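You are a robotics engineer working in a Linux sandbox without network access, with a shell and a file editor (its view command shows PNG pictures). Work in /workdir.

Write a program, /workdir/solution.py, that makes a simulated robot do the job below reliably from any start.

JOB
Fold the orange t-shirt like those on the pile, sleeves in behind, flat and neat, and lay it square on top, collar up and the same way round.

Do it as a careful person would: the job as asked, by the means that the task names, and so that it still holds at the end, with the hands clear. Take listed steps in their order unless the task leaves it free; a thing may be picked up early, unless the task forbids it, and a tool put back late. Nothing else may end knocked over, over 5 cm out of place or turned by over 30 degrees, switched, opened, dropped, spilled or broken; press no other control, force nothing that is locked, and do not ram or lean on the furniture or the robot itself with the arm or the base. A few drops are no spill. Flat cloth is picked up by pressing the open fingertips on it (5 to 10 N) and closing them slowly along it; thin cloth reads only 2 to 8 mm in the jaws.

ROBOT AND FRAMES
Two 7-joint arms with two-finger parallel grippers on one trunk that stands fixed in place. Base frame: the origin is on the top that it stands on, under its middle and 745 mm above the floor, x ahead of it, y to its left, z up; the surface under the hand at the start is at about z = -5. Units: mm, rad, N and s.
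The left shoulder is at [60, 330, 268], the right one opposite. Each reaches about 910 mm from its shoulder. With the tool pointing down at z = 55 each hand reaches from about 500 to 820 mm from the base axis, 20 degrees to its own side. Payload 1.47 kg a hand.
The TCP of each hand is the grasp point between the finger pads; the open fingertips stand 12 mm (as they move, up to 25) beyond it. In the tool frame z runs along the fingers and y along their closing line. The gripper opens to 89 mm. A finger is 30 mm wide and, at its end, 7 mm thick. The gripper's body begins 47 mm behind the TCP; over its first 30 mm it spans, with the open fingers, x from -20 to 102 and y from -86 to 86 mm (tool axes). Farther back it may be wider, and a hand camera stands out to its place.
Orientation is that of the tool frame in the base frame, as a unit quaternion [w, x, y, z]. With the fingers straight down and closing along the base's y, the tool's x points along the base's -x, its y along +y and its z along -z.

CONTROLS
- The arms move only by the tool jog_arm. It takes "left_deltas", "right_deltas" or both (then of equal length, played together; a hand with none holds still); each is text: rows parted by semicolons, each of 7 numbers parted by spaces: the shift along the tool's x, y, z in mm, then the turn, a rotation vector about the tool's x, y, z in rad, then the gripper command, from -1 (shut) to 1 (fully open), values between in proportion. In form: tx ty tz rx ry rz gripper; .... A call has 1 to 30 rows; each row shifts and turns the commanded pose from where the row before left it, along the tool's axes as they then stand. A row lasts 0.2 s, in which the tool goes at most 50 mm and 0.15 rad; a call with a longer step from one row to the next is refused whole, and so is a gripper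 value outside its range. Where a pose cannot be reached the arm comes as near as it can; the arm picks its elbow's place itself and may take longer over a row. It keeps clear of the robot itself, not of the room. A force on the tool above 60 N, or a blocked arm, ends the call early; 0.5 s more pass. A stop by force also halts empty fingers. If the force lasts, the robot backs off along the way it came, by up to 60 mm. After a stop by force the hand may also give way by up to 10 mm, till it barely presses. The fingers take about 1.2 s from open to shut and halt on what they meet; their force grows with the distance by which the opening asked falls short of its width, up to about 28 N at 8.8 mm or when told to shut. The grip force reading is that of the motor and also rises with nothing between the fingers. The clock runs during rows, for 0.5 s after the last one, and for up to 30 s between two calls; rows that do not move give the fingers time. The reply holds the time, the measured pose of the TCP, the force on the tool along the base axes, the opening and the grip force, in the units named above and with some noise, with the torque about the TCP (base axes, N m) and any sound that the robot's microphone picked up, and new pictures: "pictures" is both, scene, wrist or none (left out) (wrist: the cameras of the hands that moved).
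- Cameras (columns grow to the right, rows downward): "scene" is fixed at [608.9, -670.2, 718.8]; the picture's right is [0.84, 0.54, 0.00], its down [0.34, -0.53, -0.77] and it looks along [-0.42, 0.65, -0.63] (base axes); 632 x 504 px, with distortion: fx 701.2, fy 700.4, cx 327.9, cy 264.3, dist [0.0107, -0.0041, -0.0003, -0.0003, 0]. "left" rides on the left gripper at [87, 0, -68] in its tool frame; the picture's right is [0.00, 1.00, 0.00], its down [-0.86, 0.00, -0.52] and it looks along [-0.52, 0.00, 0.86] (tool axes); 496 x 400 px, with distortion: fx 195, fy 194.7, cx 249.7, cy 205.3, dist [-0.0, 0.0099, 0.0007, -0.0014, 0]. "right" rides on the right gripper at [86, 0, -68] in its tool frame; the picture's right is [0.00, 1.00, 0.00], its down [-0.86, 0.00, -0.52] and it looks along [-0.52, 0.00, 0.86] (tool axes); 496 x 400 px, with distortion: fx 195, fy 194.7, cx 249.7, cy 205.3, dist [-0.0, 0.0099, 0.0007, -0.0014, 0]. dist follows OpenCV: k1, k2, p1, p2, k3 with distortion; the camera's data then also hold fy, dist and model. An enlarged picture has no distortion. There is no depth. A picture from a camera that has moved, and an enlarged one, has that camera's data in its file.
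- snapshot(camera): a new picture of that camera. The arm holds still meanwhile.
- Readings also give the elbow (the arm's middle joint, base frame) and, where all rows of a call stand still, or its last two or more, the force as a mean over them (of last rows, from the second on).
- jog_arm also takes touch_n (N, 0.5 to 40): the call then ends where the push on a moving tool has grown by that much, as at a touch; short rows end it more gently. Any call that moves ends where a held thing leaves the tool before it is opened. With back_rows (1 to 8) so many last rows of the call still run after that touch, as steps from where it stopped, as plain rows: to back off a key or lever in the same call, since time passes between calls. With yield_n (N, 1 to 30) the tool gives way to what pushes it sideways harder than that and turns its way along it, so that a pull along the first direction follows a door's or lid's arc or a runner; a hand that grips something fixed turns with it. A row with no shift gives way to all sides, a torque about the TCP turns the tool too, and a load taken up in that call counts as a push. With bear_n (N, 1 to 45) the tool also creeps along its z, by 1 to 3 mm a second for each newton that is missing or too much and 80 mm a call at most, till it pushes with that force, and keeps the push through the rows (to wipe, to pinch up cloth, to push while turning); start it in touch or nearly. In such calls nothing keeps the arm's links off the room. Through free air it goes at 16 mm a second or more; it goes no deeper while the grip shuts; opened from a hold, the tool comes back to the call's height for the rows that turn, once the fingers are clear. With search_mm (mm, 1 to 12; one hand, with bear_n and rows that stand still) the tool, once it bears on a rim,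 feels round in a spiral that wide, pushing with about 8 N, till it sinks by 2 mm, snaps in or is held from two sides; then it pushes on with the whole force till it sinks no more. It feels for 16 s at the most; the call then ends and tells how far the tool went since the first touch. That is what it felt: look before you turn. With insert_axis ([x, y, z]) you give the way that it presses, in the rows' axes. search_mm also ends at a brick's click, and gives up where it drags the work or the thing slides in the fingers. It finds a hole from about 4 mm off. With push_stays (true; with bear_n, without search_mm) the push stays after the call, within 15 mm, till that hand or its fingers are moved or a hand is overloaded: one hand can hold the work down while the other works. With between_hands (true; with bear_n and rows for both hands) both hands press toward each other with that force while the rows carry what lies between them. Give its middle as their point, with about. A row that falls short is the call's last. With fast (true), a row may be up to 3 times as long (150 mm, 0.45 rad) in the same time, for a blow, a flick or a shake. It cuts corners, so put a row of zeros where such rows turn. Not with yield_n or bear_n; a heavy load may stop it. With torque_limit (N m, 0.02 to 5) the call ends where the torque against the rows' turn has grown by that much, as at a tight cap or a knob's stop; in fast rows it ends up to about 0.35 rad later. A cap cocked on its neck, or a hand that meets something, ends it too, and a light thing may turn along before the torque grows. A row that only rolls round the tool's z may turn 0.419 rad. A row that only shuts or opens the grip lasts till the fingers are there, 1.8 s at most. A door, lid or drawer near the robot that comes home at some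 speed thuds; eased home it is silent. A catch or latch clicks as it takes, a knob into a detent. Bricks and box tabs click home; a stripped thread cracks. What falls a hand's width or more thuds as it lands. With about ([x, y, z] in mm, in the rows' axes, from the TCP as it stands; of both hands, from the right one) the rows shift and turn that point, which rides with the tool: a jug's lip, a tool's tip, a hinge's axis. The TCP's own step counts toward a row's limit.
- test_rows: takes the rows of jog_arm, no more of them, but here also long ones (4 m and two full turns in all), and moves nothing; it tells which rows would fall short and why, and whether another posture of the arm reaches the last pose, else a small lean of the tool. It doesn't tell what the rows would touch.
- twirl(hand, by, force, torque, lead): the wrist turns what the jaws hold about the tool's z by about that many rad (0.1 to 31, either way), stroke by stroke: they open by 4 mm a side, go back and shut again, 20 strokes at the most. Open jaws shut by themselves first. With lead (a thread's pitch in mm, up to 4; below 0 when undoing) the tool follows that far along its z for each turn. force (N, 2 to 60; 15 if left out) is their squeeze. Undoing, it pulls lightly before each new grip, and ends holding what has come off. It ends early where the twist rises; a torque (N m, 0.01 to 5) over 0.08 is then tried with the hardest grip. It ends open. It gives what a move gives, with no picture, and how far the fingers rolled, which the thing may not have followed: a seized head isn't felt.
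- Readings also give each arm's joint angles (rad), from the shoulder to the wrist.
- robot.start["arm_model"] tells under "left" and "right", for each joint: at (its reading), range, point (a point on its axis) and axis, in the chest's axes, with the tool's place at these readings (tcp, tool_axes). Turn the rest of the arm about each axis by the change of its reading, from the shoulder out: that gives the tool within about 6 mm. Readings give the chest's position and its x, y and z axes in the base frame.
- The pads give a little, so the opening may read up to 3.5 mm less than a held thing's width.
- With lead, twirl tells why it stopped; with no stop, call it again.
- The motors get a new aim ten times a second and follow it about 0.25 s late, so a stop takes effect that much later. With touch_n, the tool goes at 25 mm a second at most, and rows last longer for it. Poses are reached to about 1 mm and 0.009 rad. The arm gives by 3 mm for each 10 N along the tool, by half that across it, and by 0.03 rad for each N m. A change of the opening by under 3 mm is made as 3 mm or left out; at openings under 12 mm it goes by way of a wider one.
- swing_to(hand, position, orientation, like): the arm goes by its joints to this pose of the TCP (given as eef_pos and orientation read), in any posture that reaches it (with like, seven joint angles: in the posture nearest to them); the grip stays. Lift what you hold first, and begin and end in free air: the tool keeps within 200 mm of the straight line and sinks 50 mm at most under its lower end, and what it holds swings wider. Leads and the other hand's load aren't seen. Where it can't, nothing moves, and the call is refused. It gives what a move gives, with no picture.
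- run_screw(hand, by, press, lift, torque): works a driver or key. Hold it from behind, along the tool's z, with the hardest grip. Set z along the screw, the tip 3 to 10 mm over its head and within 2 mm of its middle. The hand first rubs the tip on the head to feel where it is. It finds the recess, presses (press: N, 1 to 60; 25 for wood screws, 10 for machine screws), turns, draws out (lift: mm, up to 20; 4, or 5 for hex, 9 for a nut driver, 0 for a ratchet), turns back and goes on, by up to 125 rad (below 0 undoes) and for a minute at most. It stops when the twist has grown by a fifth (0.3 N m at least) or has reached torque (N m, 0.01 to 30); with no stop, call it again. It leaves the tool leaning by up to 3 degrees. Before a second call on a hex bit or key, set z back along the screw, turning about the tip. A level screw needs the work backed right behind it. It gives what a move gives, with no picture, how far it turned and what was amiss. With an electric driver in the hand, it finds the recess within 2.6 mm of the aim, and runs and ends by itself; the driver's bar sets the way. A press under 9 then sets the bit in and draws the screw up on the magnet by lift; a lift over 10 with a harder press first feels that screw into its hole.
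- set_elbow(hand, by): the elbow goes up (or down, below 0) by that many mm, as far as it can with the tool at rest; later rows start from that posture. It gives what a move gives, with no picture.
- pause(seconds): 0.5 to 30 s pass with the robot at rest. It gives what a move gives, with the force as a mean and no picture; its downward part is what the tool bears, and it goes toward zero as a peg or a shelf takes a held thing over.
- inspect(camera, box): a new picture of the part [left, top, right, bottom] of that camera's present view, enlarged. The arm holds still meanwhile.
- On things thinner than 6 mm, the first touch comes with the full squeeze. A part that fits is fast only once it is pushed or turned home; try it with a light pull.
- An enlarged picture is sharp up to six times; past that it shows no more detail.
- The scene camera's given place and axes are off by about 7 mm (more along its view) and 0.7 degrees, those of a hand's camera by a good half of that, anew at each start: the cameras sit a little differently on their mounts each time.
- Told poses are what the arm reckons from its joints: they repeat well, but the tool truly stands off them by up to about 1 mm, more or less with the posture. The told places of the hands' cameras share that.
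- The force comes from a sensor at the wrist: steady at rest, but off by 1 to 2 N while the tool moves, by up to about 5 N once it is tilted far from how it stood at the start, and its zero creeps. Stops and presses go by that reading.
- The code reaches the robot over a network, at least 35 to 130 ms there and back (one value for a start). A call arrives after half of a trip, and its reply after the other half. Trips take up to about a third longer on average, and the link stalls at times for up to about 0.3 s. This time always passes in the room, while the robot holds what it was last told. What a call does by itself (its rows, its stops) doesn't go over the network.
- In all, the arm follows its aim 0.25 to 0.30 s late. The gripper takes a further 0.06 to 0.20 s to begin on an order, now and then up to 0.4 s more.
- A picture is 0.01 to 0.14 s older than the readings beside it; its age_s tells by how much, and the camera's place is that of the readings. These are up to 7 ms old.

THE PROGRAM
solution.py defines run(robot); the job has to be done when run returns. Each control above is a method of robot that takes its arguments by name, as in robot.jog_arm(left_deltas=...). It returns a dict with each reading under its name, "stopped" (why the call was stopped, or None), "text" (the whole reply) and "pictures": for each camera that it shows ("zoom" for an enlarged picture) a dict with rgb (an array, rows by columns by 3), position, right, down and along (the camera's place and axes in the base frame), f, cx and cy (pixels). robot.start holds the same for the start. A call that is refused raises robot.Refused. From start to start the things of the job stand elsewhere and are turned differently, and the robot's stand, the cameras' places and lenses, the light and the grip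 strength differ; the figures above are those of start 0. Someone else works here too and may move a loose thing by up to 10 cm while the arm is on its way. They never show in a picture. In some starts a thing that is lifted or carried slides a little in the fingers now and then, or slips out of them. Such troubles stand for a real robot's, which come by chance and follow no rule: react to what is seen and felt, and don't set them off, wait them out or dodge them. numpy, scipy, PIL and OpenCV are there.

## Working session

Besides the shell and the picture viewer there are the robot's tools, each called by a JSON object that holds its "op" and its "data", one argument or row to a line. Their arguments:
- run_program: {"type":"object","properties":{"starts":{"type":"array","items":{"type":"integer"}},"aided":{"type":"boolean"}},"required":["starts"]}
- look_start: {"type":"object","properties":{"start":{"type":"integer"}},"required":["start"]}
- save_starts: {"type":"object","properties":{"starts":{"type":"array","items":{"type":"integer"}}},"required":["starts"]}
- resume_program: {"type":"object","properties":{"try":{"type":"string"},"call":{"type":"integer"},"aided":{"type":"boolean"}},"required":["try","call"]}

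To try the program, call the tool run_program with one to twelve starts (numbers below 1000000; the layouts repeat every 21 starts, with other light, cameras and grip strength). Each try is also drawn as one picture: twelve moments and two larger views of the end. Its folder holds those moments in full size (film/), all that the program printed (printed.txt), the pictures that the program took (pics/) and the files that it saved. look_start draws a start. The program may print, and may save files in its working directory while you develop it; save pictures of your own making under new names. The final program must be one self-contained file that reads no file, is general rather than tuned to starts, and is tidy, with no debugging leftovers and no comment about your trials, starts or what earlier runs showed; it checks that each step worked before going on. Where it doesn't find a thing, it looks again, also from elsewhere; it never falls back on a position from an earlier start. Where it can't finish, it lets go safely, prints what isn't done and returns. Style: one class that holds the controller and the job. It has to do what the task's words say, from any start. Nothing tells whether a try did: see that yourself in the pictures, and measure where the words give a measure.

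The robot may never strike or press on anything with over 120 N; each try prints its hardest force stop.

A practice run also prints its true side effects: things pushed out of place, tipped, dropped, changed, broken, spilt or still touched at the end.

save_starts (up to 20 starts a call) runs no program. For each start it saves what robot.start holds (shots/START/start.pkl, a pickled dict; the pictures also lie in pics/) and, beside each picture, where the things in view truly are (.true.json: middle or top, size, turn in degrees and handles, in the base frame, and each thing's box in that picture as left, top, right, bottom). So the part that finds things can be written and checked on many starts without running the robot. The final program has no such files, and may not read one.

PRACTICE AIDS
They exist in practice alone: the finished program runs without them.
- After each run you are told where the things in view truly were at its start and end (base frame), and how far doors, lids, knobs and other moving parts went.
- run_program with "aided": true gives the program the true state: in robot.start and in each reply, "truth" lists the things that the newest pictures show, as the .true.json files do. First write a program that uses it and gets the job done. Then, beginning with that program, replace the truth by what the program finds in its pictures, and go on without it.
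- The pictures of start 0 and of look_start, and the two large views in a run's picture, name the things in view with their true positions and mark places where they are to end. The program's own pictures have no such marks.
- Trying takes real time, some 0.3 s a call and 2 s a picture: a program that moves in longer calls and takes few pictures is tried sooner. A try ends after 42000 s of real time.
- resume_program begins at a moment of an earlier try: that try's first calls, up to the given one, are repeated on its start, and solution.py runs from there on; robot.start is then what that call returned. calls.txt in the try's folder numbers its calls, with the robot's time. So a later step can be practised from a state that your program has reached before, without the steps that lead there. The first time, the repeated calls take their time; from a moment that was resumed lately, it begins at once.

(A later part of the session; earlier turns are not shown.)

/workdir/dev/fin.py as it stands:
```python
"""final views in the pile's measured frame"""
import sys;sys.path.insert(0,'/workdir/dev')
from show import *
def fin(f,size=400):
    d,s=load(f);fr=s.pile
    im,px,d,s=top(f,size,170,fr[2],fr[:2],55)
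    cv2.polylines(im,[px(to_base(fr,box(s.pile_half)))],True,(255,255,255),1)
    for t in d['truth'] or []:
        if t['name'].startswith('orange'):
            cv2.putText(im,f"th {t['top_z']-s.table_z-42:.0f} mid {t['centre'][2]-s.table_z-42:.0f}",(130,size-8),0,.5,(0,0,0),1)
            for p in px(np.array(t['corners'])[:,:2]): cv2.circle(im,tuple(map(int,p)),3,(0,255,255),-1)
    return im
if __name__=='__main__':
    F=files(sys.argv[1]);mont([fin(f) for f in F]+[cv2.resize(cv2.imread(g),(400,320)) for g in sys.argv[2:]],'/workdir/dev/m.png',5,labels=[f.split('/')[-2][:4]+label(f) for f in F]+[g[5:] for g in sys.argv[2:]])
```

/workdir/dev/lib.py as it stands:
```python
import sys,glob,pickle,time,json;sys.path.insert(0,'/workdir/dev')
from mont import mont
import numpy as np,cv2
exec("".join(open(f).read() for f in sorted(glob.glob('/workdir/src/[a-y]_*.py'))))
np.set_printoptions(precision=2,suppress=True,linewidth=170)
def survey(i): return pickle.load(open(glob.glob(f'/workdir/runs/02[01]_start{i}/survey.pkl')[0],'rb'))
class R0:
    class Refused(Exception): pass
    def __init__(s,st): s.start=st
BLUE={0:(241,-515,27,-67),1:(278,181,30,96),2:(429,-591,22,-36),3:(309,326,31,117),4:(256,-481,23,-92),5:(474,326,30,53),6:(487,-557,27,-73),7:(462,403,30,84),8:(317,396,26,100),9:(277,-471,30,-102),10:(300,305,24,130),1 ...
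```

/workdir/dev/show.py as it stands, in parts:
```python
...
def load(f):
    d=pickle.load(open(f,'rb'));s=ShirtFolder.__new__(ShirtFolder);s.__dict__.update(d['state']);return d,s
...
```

```bash
cd /workdir; for d in runs/069*; do echo "== $d"; grep -E "TROUBLE|LIES|SLID|PACKET|FAILED|TIGHT" $d/log.txt | sed 's/ t=None//' | cut -c1-190 | uniq -f2; done | head -260; python3 dev/fin.py '069*/*see_packet'
```

```text
== runs/069_start211
#12 [56s t=35.0] TIGHT [ -0. 134. 149.]
#13 [58s t=36.8] TIGHT [ -0. 182. 175.]
#16 [66s t=43.3] TIGHT [ -1. 182. 176.]
#20 [363s] SLIDE [280.9  180.08   3.26] to [280.9  180.08   3.26]
#20 [363s] SLID [0. 0. 0.] []
#61 [1974s] LIES 0 True miss=10 sur=12 up=False [ 353.58 -415.24    1.69]
#72 [2086s] LIES 1 True miss=17 sur=10 up=False [ 357.05 -418.26    1.68]
#83 [2205s] LIES 2 True miss=6 sur=16 up=False [ 356.78 -416.56    1.69]
#98 [2444s] LIES 3 False miss=5 sur=113 up=False [ 339.81 -288.94    1.68]
#98 [2444s] LIES 2 True miss=7 sur=9 up=False [ 355.03 -416.8     1.68]
#110 [2583s] LIES 3 True miss=12 sur=9 up=True [ 360.78 -441.28    1.72]
#110 [2583s] PACKET [ -5. 538.] 1.61 size [222. 183.] of [223. 186.]
#110 [2583s] LIES 3 True miss=13 sur=8 up=True [ 362.44 -441.38    1.73]
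#125 [2847s] PACKET [ 1. -8.] 0.02 size [221. 193.] of [223. 186.]
#125 [2847s] LIES 3 True miss=19 sur=12 up=True [190.73 178.36   6.42]
#125 [2847s] SLIDE [280.77 180.19   3.26] to [280.77 180.19   3.26]
#125 [2847s] SLID [0. 0. 0.] []
== runs/069_start212
#18 [476s] SLIDE [ 425.35 -592.57    0.95] to [ 512.49 -470.47    0.95]
#24 [521s] SLID [7.4720e+01 1.1892e+02 1.1000e-01] []
#61 [1944s] LIES 0 True miss=15 sur=10 up=False [ 449.24 -320.86    2.02]
#72 [2040s] LIES 1 True miss=12 sur=6 up=False [ 448.05 -322.11    2.  ]
#83 [2153s] LIES 2 True miss=9 sur=6 up=False [ 438.33 -326.44    2.01]
#94 [2301s] LIES 3 True miss=20 sur=4 up=True [ 440.82 -341.74    1.95]
#94 [2301s] PACKET [142. 186.] -2.27 size [216. 186.] of [221. 186.]
#94 [2301s] LIES 3 True miss=20 sur=4 up=True [ 439.72 -341.48    1.95]
#107 [2654s] PACKET [ 1. 14.] -0.12 size [201. 182.] of [222. 186.]
#107 [2654s] LIES 3 False miss=48 sur=-0 up=True [ 547.88 -393.37    4.1 ]
#107 [2654s] TROUBLE fold_and_stack: the folded shirt is out of shape
#109 [2656s t=393.9] SLIDE [ 504.54 -481.18    1.08] to [ 429.82 -600.1     0.97]
#116 [2705s] SLID [ 3.02 -5.58  0.03] []
== runs/069_start213
#19 [284s] SLIDE [309.8  327.48   3.62] to [263.44 416.08   3.62]
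#26 [330s] SLID [-46.79  88.82  -0.  ] []
#61 [1940s] LIES 0 True miss=18 sur=14 up=False [298.53 165.96   4.7 ]
#71 [2031s] LIES 1 True miss=18 sur=29 up=False [298.85 167.55   4.71]
#80 [2114s] LIES 2 False miss=26 sur=103 up=False [218.68 161.44   4.89]
#80 [2114s] LIES 1 True miss=16 sur=7 up=False [300.96 166.21   4.68]
#91 [2219s] LIES 2 True miss=20 sur=6 up=False [309.83 168.67   4.66]
#104 [2356s] LIES 3 True miss=17 sur=4 up=True [305.8  181.12   4.67]
#104 [2356s] PACKET [114. 309.] -2.12 size [209. 191.] of [223. 187.]
#104 [2356s] LIES 3 True miss=17 sur=4 up=True [305.78 181.24   4.68]
#118 [2653s] PACKET [-3. -5.] 0.00 size [206. 195.] of [223. 187.]
#118 [2653s] LIES 3 True miss=23 sur=7 up=True [179.74 379.67   6.76]
#118 [2653s] SLIDE [263.01 416.33   3.62] to [309.79 327.51   3.62]
#124 [2686s] SLID [1.06 8.2  0.06] []
== runs/069_start215
#16 [353s] SLIDE [474.34 324.86   2.53] to [514.4  416.48   2.53]
#22 [386s] SLID [4.412e+01 9.081e+01 3.000e-02] []
#26 [616s t=132.6] TIGHT [ -1. 220. 502.]
#27 [618s t=135.4] TIGHT [ -1. 177. 370.]
#28 [620s t=137.9] TIGHT [-1. 48. 19.]
#29 [634s t=139.3] TIGHT [-1. 48. 25.]
#30 [866s t=147.3] TIGHT [-1. 48. 26.]
#31 [1013s t=153.9] TIGHT [ -1. 181. 139.]
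#32 [1101s t=160.3] TIGHT [ -1. 126. 157.]
#33 [1105s t=163.3] TIGHT [ -1. 188. 219.]
#34 [1106s t=164.9] TIGHT [ -1. 188. 219.]
#36 [1108s t=166.9] TIGHT [ -1. 188. 223.]
#59 [1921s] LIES 0 True miss=18 sur=12 up=False [436.14 308.53   4.35]
#69 [2031s] LIES 1 True miss=13 sur=8 up=False [430.59 312.21   4.35]
#81 [2134s] LIES 2 True miss=10 sur=7 up=False [422.31 314.67   4.4 ]
#93 [2297s] LIES 3 True miss=15 sur=12 up=True [419.99 335.41   4.41]
#93 [2297s] PACKET [ 12. 205.] -1.32 size [226. 204.] of [224. 187.]
#93 [2297s] LIES 3 True miss=14 sur=12 up=True [419.83 335.28   4.4 ]
#108 [2522s] PACKET [-1. -3.] -0.03 size [224. 206.] of [223. 187.]
#108 [2522s] LIES 3 True miss=13 sur=12 up=True [449.76 492.05   5.78]
#108 [2522s] SLIDE [524.62 447.06   2.64] to [480.5  356.25   2.61]
#115 [2555s] SLID [6.68 0.23 0.08] []
== runs/069_start216
#18 [508s] SLIDE [ 4.8382e+02 -5.5772e+02  3.1000e-01] to [ 4.6878e+02 -5.1004e+02  3.1000e-01]
#24 [550s] SLID [-17.94  41.86   0.07] []
#60 [1957s] LIES 0 True miss=9 sur=7 up=False [ 570.17 -234.49    2.52]
#71 [2064s] LIES 1 True miss=9 sur=5 up=False [ 576.28 -226.94    2.53]
#82 [2152s] LIES 2 True miss=17 sur=9 up=False [ 575.32 -228.77    2.56]
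#94 [2334s] LIES 3 True miss=11 sur=3 up=True [ 586.8  -244.56    2.53]
#94 [2334s] PACKET [162. 283.] -0.99 size [216. 187.] of [221. 184.]
#94 [2334s] LIES 3 True miss=12 sur=3 up=True [ 586.84 -245.33    2.52]
#107 [2606s] PACKET [-5.  3.] -0.00 size [209. 185.] of [221. 183.]
#107 [2606s] LIES 3 True miss=22 sur=3 up=True [ 546.94 -482.11    3.51]
#107 [2606s] SLIDE [ 4.6706e+02 -5.1603e+02  3.7000e-01] to [ 4.8501e+02 -5.5789e+02  3.1000e-01]
#114 [2634s] SLID [-3.28 -2.18 -0.  ] []
== runs/069_start217
#18 [337s] SLIDE [464.53 401.89   3.04] to [464.53 401.89   3.04]
#18 [337s] SLID [0. 0. 0.] []
#55 [1870s] LIES 0 True miss=11 sur=8 up=False [421.07 142.39   4.32]
#66 [2013s] LIES 1 True miss=6 sur=7 up=False [420.73 143.92   4.31]
#77 [2130s] LIES 2 True miss=6 sur=5 up=False [425.68 143.43   4.3 ]
#89 [2270s] LIES 3 True miss=14 sur=8 up=True [432.65 161.7    4.3 ]
#89 [2270s] PACKET [ 35. 327.] -1.88 size [219. 185.] of [222. 185.]
#89 [2270s] LIES 3 True miss=14 sur=8 up=True [433.41 161.49   4.3 ]
#102 [2598s] PACKET [ 2. 12.] -0.00 size [221. 191.] of [222. 185.]
#102 [2598s] LIES 3 True miss=14 sur=8 up=True [374.58 393.47   6.2 ]
#102 [2598s] SLIDE [465.61 397.78   3.04] to [465.61 397.78   3.04]
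#102 [2598s] SLID [0. 0. 0.] []
== runs/069_start222
#19 [266s] SLIDE [240.87 121.18   3.18] to [256.94 219.88   3.18]
#26 [310s] SLID [9.2000e+00 1.0108e+02 1.0000e-02] []
#65 [2104s] LIES 0 True miss=19 sur=8 up=False [ 337.29 -381.68    1.83]
#76 [2194s] LIES 1 True miss=22 sur=10 up=False [ 330.14 -384.47    1.8 ]
#87 [2317s] LIES 2 True miss=14 sur=9 up=False [ 338.58 -382.23    1.84]
#100 [2469s] LIES 3 True miss=19 sur=2 up=True [ 338.47 -403.27    1.83]
#100 [2469s] PACKET [-42. 542.] 1.80 size [214. 187.] of [222. 185.]
#100 [2469s] LIES 3 True miss=20 sur=3 up=True [ 337.83 -403.91    1.83]
#112 [2660s] PACKET [-54. 293.] 1.51 size [220. 188.] of [222. 185.]
#112 [2660s] LIES 3 True miss=17 sur=4 up=True [ 315.67 -159.23    7.83]
#123 [2876s] PACKET [  4. -15.] -0.06 size [216. 191.] of [222. 185.]
#123 [2876s] LIES 3 True miss=21 sur=6 up=True [157.89 241.78   6.28]
#133 [3036s] PACKET [-1.  7.] 0.06 size [218. 205.] of [222. 185.]
#133 [3036s] LIES 3 True miss=21 sur=15 up=True [164.69 213.41   6.38]
#143 [3174s] PACKET [0. 7.] 0.03 size [217. 206.] of [222. 185.]
#143 [3174s] LIES 3 True miss=20 sur=16 up=True [163.73 214.73   6.35]
#143 [3174s] SLIDE [253.04 226.39   3.19] to [243.84 125.31   3.18]
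#149 [3199s] SLID [6.86 3.29 0.01] []
== runs/069_start224
#17 [307s] SLIDE [396.88 403.09   2.89] to [421.65 499.97   2.89]
#23 [342s] SLID [24.13 94.83  0.  ] []
#27 [641s t=144.7] TROUBLE free_hem: there is no free way for the arms
#66 [1793s] LIES 0 True miss=15 sur=12 up=False [400.67 321.85   4.31]
#76 [1920s] LIES 1 True miss=12 sur=15 up=False [403.82 321.56   4.31]
#88 [2029s] LIES 2 True miss=11 sur=16 up=False [404.73 320.41   4.33]
#97 [2127s] LIES 3 False miss=3 sur=117 up=False [353.   200.2    4.28]
#97 [2127s] LIES 2 True miss=10 sur=14 up=False [407.41 319.57   4.28]
#110 [2282s] LIES 3 True miss=13 sur=12 up=True [414.52 338.36   4.28]
#110 [2282s] PACKET [-16. 242.] -1.74 size [222. 188.] of [223. 186.]
#110 [2282s] LIES 3 True miss=13 sur=12 up=True [414.52 338.36   4.28]
#125 [2543s] PACKET [-4.  8.] -0.01 size [211. 187.] of [223. 186.]
#125 [2543s] LIES 3 True miss=23 sur=5 up=True [332.6  496.55   6.06]
#125 [2543s] SLIDE [419.38 484.72   2.92] to [395.25 389.89   2.91]
#131 [2571s] SLID [ 8.43 10.99  0.07] []
== runs/069_start225
#17 [343s] SLIDE [ 440.81 -271.67    1.17] to [ 400.67 -467.6     1.17]
#23 [381s] SLID [-4.1670e+01 -2.0447e+02  5.0000e-02] []
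#58 [1863s] LIES 0 True miss=7 sur=10 up=False [ 605.17 -196.92    2.7 ]
#70 [1977s] LIES 1 True miss=7 sur=7 up=False [ 609.16 -186.68    2.67]
#82 [2115s] LIES 2 True miss=6 sur=6 up=False [ 604.21 -198.79    2.68]
#93 [2265s] LIES 3 True miss=10 sur=8 up=True [ 613.77 -208.83    2.64]
#93 [2265s] PACKET [338. -22.] -1.71 size [218. 185.] of [221. 184.]
#93 [2265s] LIES 3 True miss=11 sur=7 up=True [ 614.88 -209.65    2.64]
#95 [2308s] SLIDE [ 398.03 -474.87    1.22] to [ 415.26 -427.94    1.22]
#101 [2335s] SLID [-2.6650e+01 -1.6177e+02  6.0000e-02] []
#112 [2598s] PACKET [ 1. 21.] 0.02 size [212. 186.] of [220. 184.]
#112 [2598s] LIES 3 True miss=19 sur=4 up=True [ 423.79 -337.11    4.39]
#123 [2806s] PACKET [ -5. -15.] -0.03 size [213. 191.] of [220. 184.]
#123 [2806s] LIES 3 True miss=25 sur=5 up=True [ 444.3  -347.5     4.37]
#133 [2925s] PACKET [ -2. -10.] 0.01 size [214. 193.] of [220. 184.]
#133 [2925s] LIES 3 True miss=22 sur=5 up=True [ 440.41 -341.46    4.41]
#133 [2925s] SLIDE [ 404.88 -423.25    1.26] to [ 431.53 -261.48    1.21]
#139 [2959s] SLID [0.28 0.9  0.05] []
== runs/069_start226
#18 [481s] SLIDE [ 5.9230e+01 -5.6978e+02 -2.2000e-01] to [ 1.5688e+02 -5.9131e+02 -2.2000e-01]
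#24 [516s] SLID [ 8.968e+01 -1.780e+01  2.000e-02] []
#62 [2007s] LIES 0 True miss=26 sur=12 up=False [481.04 229.46   4.12]
#72 [2102s] LIES 1 True miss=11 sur=14 up=False [476.61 233.56   4.12]
#83 [2194s] LIES 2 True miss=7 sur=12 up=False [475.91 232.8    4.14]
#94 [2348s] LIES 3 True miss=22 sur=7 up=True [485.66 248.78   4.13]
#94 [2348s] PACKET [136. 805.] 1.19 size [225. 192.] of [220. 185.]
#94 [2348s] LIES 3 True miss=22 sur=7 up=True [485.67 248.77   4.13]
#108 [2751s] PACKET [-2. -5.] 0.01 size [217. 202.] of [220. 185.]
#108 [2751s] LIES 3 True miss=25 sur=14 up=True [ 233.38 -610.27    2.94]
#108 [2751s] SLIDE [ 1.488e+02 -5.874e+02 -1.900e-01] to [ 5.913e+01 -5.696e+02 -2.200e-01]
#114 [2785s] SLID [-8.32 -5.45  0.05] []
== runs/069_start228
#18 [313s] SLIDE [ 1.7317e+02 -8.5320e+01 -1.4000e-01] to [ 1.7317e+02 -8.5320e+01 -1.4000e-01]
#18 [313s] SLID [0. 0. 0.] []
#52 [1792s] LIES 0 True miss=30 sur=9 up=False [508.9  -94.38   2.16]
#63 [1927s] LIES 1 True miss=11 sur=7 up=False [510.61 -93.95   2.17]
#74 [2032s] LIES 2 True miss=9 sur=10 up=False [512.99 -93.77   2.18]
#86 [2180s] LIES 3 True miss=20 sur=10 up=True [ 520.76 -108.82    2.17]
#86 [2180s] PACKET [288.  91.] -0.85 size [218. 198.] of [223. 185.]
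#86 [2180s] LIES 3 True miss=20 sur=10 up=True [ 520.72 -108.81    2.17]
#101 [2484s] PACKET [ -6. -20.] -0.01 size [219. 200.] of [223. 185.]
#101 [2484s] LIES 3 True miss=20 sur=11 up=True [ 254.56 -117.17    3.02]
#101 [2492s] TROUBLE shift: the arms have no room for the next step
#105 [2499s] PACKET [ -6. -20.] -0.01 size [218. 200.] of [223. 185.]
#105 [2499s] LIES 3 True miss=19 sur=11 up=True [ 254.48 -116.23    3.02]
#105 [2506s] TROUBLE shift: the arms have no room for the next step
#109 [2515s] PACKET [ -6. -20.] -0.01 size [218. 200.] of [223. 185.]
#109 [2515s] LIES 3 True miss=19 sur=10 up=True [ 254.37 -115.71    3.02]
#109 [2522s] TROUBLE shift: the arms have no room for the next step
#113 [2529s] PACKET [ -6. -20.] -0.01 size [218. 200.] of [223. 185.]
#113 [2529s] LIES 3 True miss=19 sur=11 up=True [ 254.52 -115.49    3.03]
#113 [2536s] TROUBLE shift: the arms have no room for the next step
#117 [2543s] PACKET [ -6. -20.] -0.01 size [218. 200.] of [223. 185.]
#117 [2543s] LIES 3 True miss=19 sur=12 up=True [ 254.5  -114.63    3.04]
#117 [2550s] TROUBLE shift: the arms have no room for the next step
#121 [2557s] PACKET [ -6. -20.] -0.01 size [218. 200.] of [223. 185.]
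#121 [2557s] LIES 3 True miss=19 sur=11 up=True [ 254.13 -115.86    3.03]
#121 [2557s] TROUBLE fold_and_stack: the folded shirt does not come to lie square on the pile
#123 [2558s t=407.7] SLIDE [ 1.7462e+02 -8.6850e+01 -1.4000e-01] to [ 1.7462e+02 -8.6850e+01 -1.4000e-01]
#123 [2558s t=407.7] SLID [0. 0. 0.] []
== runs/069_start229
#19 [279s] SLIDE [286.77 158.74   3.61] to [365.43 220.48   3.61]
#26 [326s] SLID [8.812e+01 6.655e+01 4.000e-02] []
#62 [1898s] LIES 0 True miss=7 sur=10 up=False [ 94.88 -21.55   5.82]
#73 [2011s] LIES 1 True miss=10 sur=6 up=False [ 92.19 -25.96   5.82]
#85 [2129s] LIES 2 True miss=6 sur=7 up=False [ 89.93 -29.35   5.87]
#99 [2416s] LIES 3 True miss=20 sur=14 up=True [ 65.64 -21.66   5.89]
#99 [2416s] PACKET [336. 134.] -0.90 size [225. 183.] of [220. 184.]
#99 [2416s] LIES 3 True miss=20 sur=14 up=True [ 65.92 -22.39   5.9 ]
#110 [2587s] PACKET [184. 322.] -0.95 size [226. 183.] of [220. 184.]
#110 [2587s] LIES 3 True miss=18 sur=13 up=True [ 292.29 -109.3    12.14]
#119 [2803s] PACKET [ 1. -8.] 0.03 size [222. 194.] of [220. 184.]
#119 [2803s] LIES 3 True miss=13 sur=11 up=True [294.78 184.95   6.8 ]
#119 [2803s] SLIDE [376.49 223.2    3.65] to [288.37 156.64   3.61]
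#125 [2838s] SLID [8.57 8.88 0.02] []
```

View /workdir/dev/m.png

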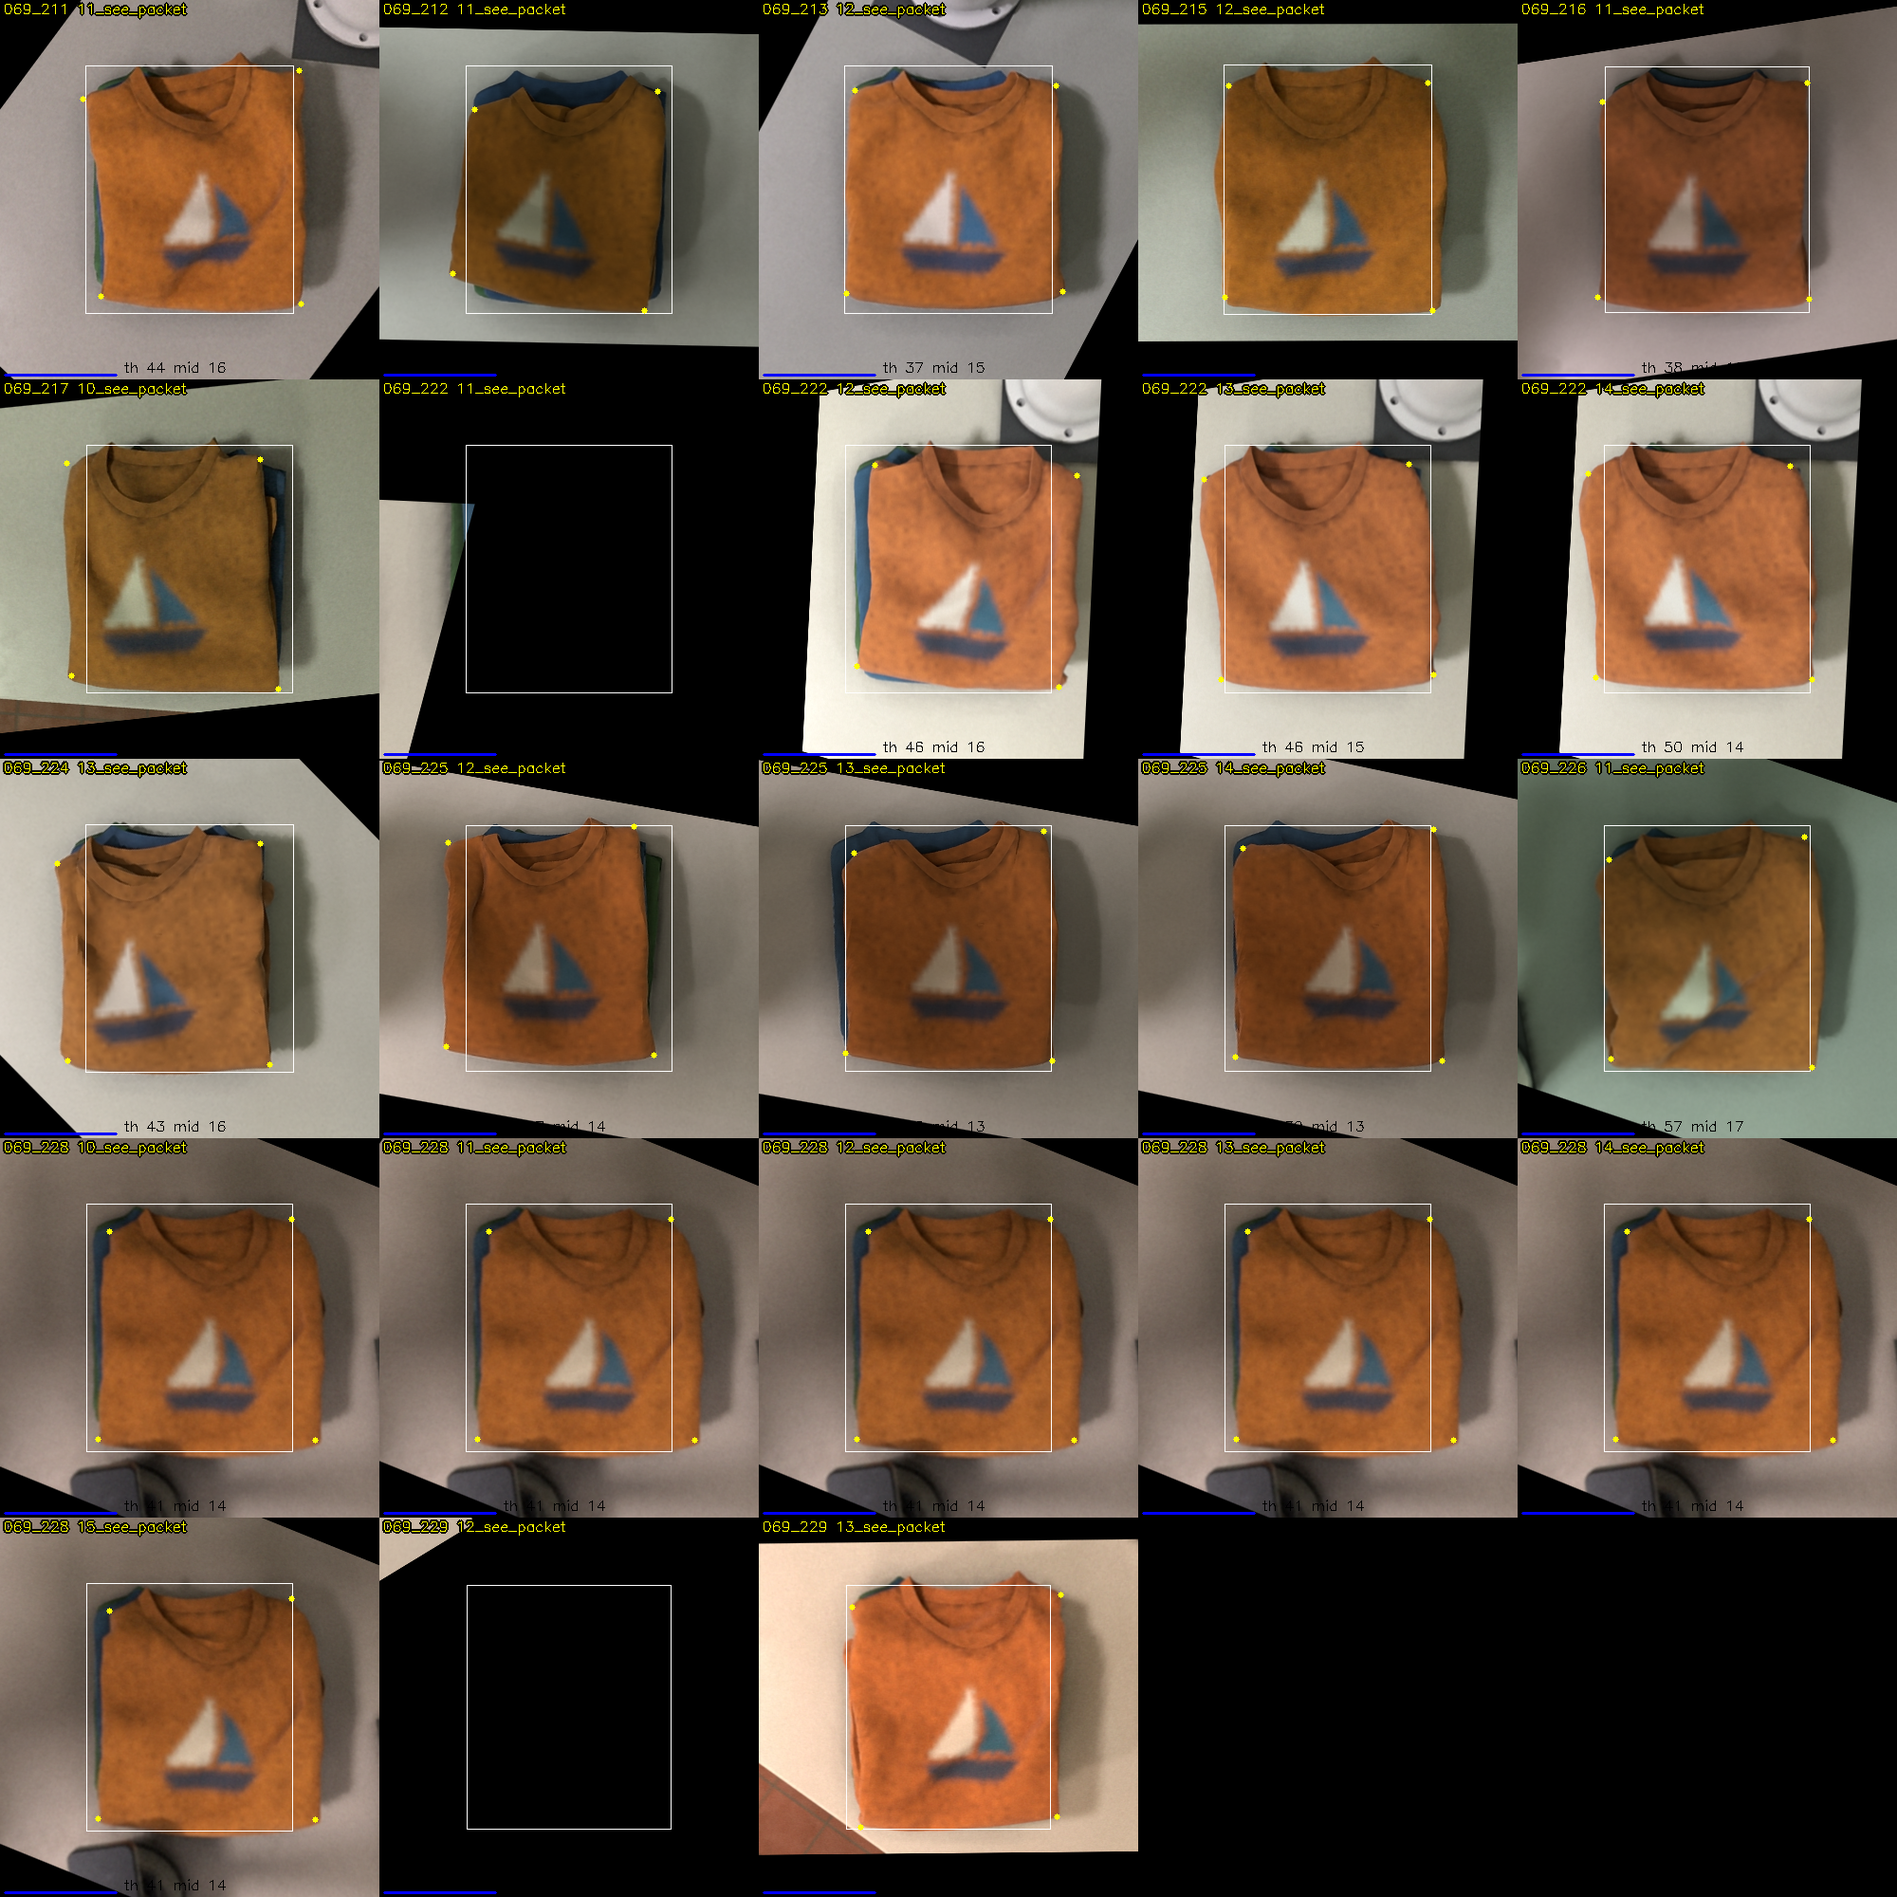

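```bash
cd /workdir && ls runs/069_start215/*.pkl | xargs -n1 basename | tr '\n' ' '; python3 - <<'E'
import pickle,glob
for n in (215,224,225,212):
  for f in sorted(glob.glob(f'/workdir/runs/069_start{n}/*.pkl')):
    d=pickle.load(open(f,'rb'));print(n,f.split('/')[-1],[(t['name'][7:11],t['centre'][:2],t.get('yaw')) for t in d['truth'] if 'folded' in t['name']])
E
python3 dev/show.py '069_start215/0[3-9],069_start213/0[6-9],069_start211/0[5-8],069_start224/0[7-9],069_start224/1[01]' 5 400 300
```

```text
01_see_pile.pkl 02_see_pile.pkl 03_spread.pkl 04_trail_out.pkl 05_free_hem.pkl 06_turn_over.pkl 07_fold.pkl 08_fold.pkl 09_fold.pkl 10_see_pile.pkl 11_see_pile.pkl 12_see_packet.pkl 13_slide_pile.pkl 215 01_see_pile.pkl []
215 02_see_pile.pkl []
215 03_spread.pkl []
215 04_trail_out.pkl []
215 05_free_hem.pkl []
215 06_turn_over.pkl []
215 07_fold.pkl []
215 08_fold.pkl []
215 09_fold.pkl []
215 10_see_pile.pkl []
215 11_see_pile.pkl []
215 12_see_packet.pkl [('blue', [522.0, 448.0], 59.0), ('gree', [509.0, 445.0], 56.0)]
215 13_slide_pile.pkl []
224 01_see_pile.pkl []
224 02_see_pile.pkl [('blue', [419.0, 497.0], 75.0)]
224 03_spread.pkl []
224 04_spread.pkl []
224 05_trail_out.pkl []
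224 06_free_hem.pkl []
224 07_turn_over.pkl []
224 08_fold.pkl []
224 09_fold.pkl []
224 10_fold.pkl []
224 11_fold.pkl []
224 12_see_pile.pkl []
224 13_see_packet.pkl []
224 14_slide_pile.pkl []
225 01_see_pile.pkl []
225 02_see_pile.pkl []
225 03_spread.pkl []
225 04_trail_out.pkl []
225 05_free_hem.pkl []
225 06_turn_over.pkl []
225 07_fold.pkl []
225 08_fold.pkl []
225 09_fold.pkl []
225 10_see_pile.pkl []
225 11_see_pile.pkl []
225 12_see_packet.pkl [('blue', [400.0, -418.0], -19.0), ('gree', [415.0, -424.0], -23.0)]
225 13_see_packet.pkl []
225 14_see_packet.pkl []
225 15_slide_pile.pkl []
212 01_see_pile.pkl []
212 02_see_pile.pkl []
212 03_spread.pkl []
212 04_trail_out.pkl []
212 05_free_hem.pkl []
212 06_turn_over.pkl []
212 07_fold.pkl []
212 08_fold.pkl []
212 09_fold.pkl []
212 10_see_pile.pkl []
212 11_see_packet.pkl [('blue', [505.0, -472.0], -29.0), ('gree', [498.0, -468.0], -32.0)]
212 12_slide_pile.pkl []
```

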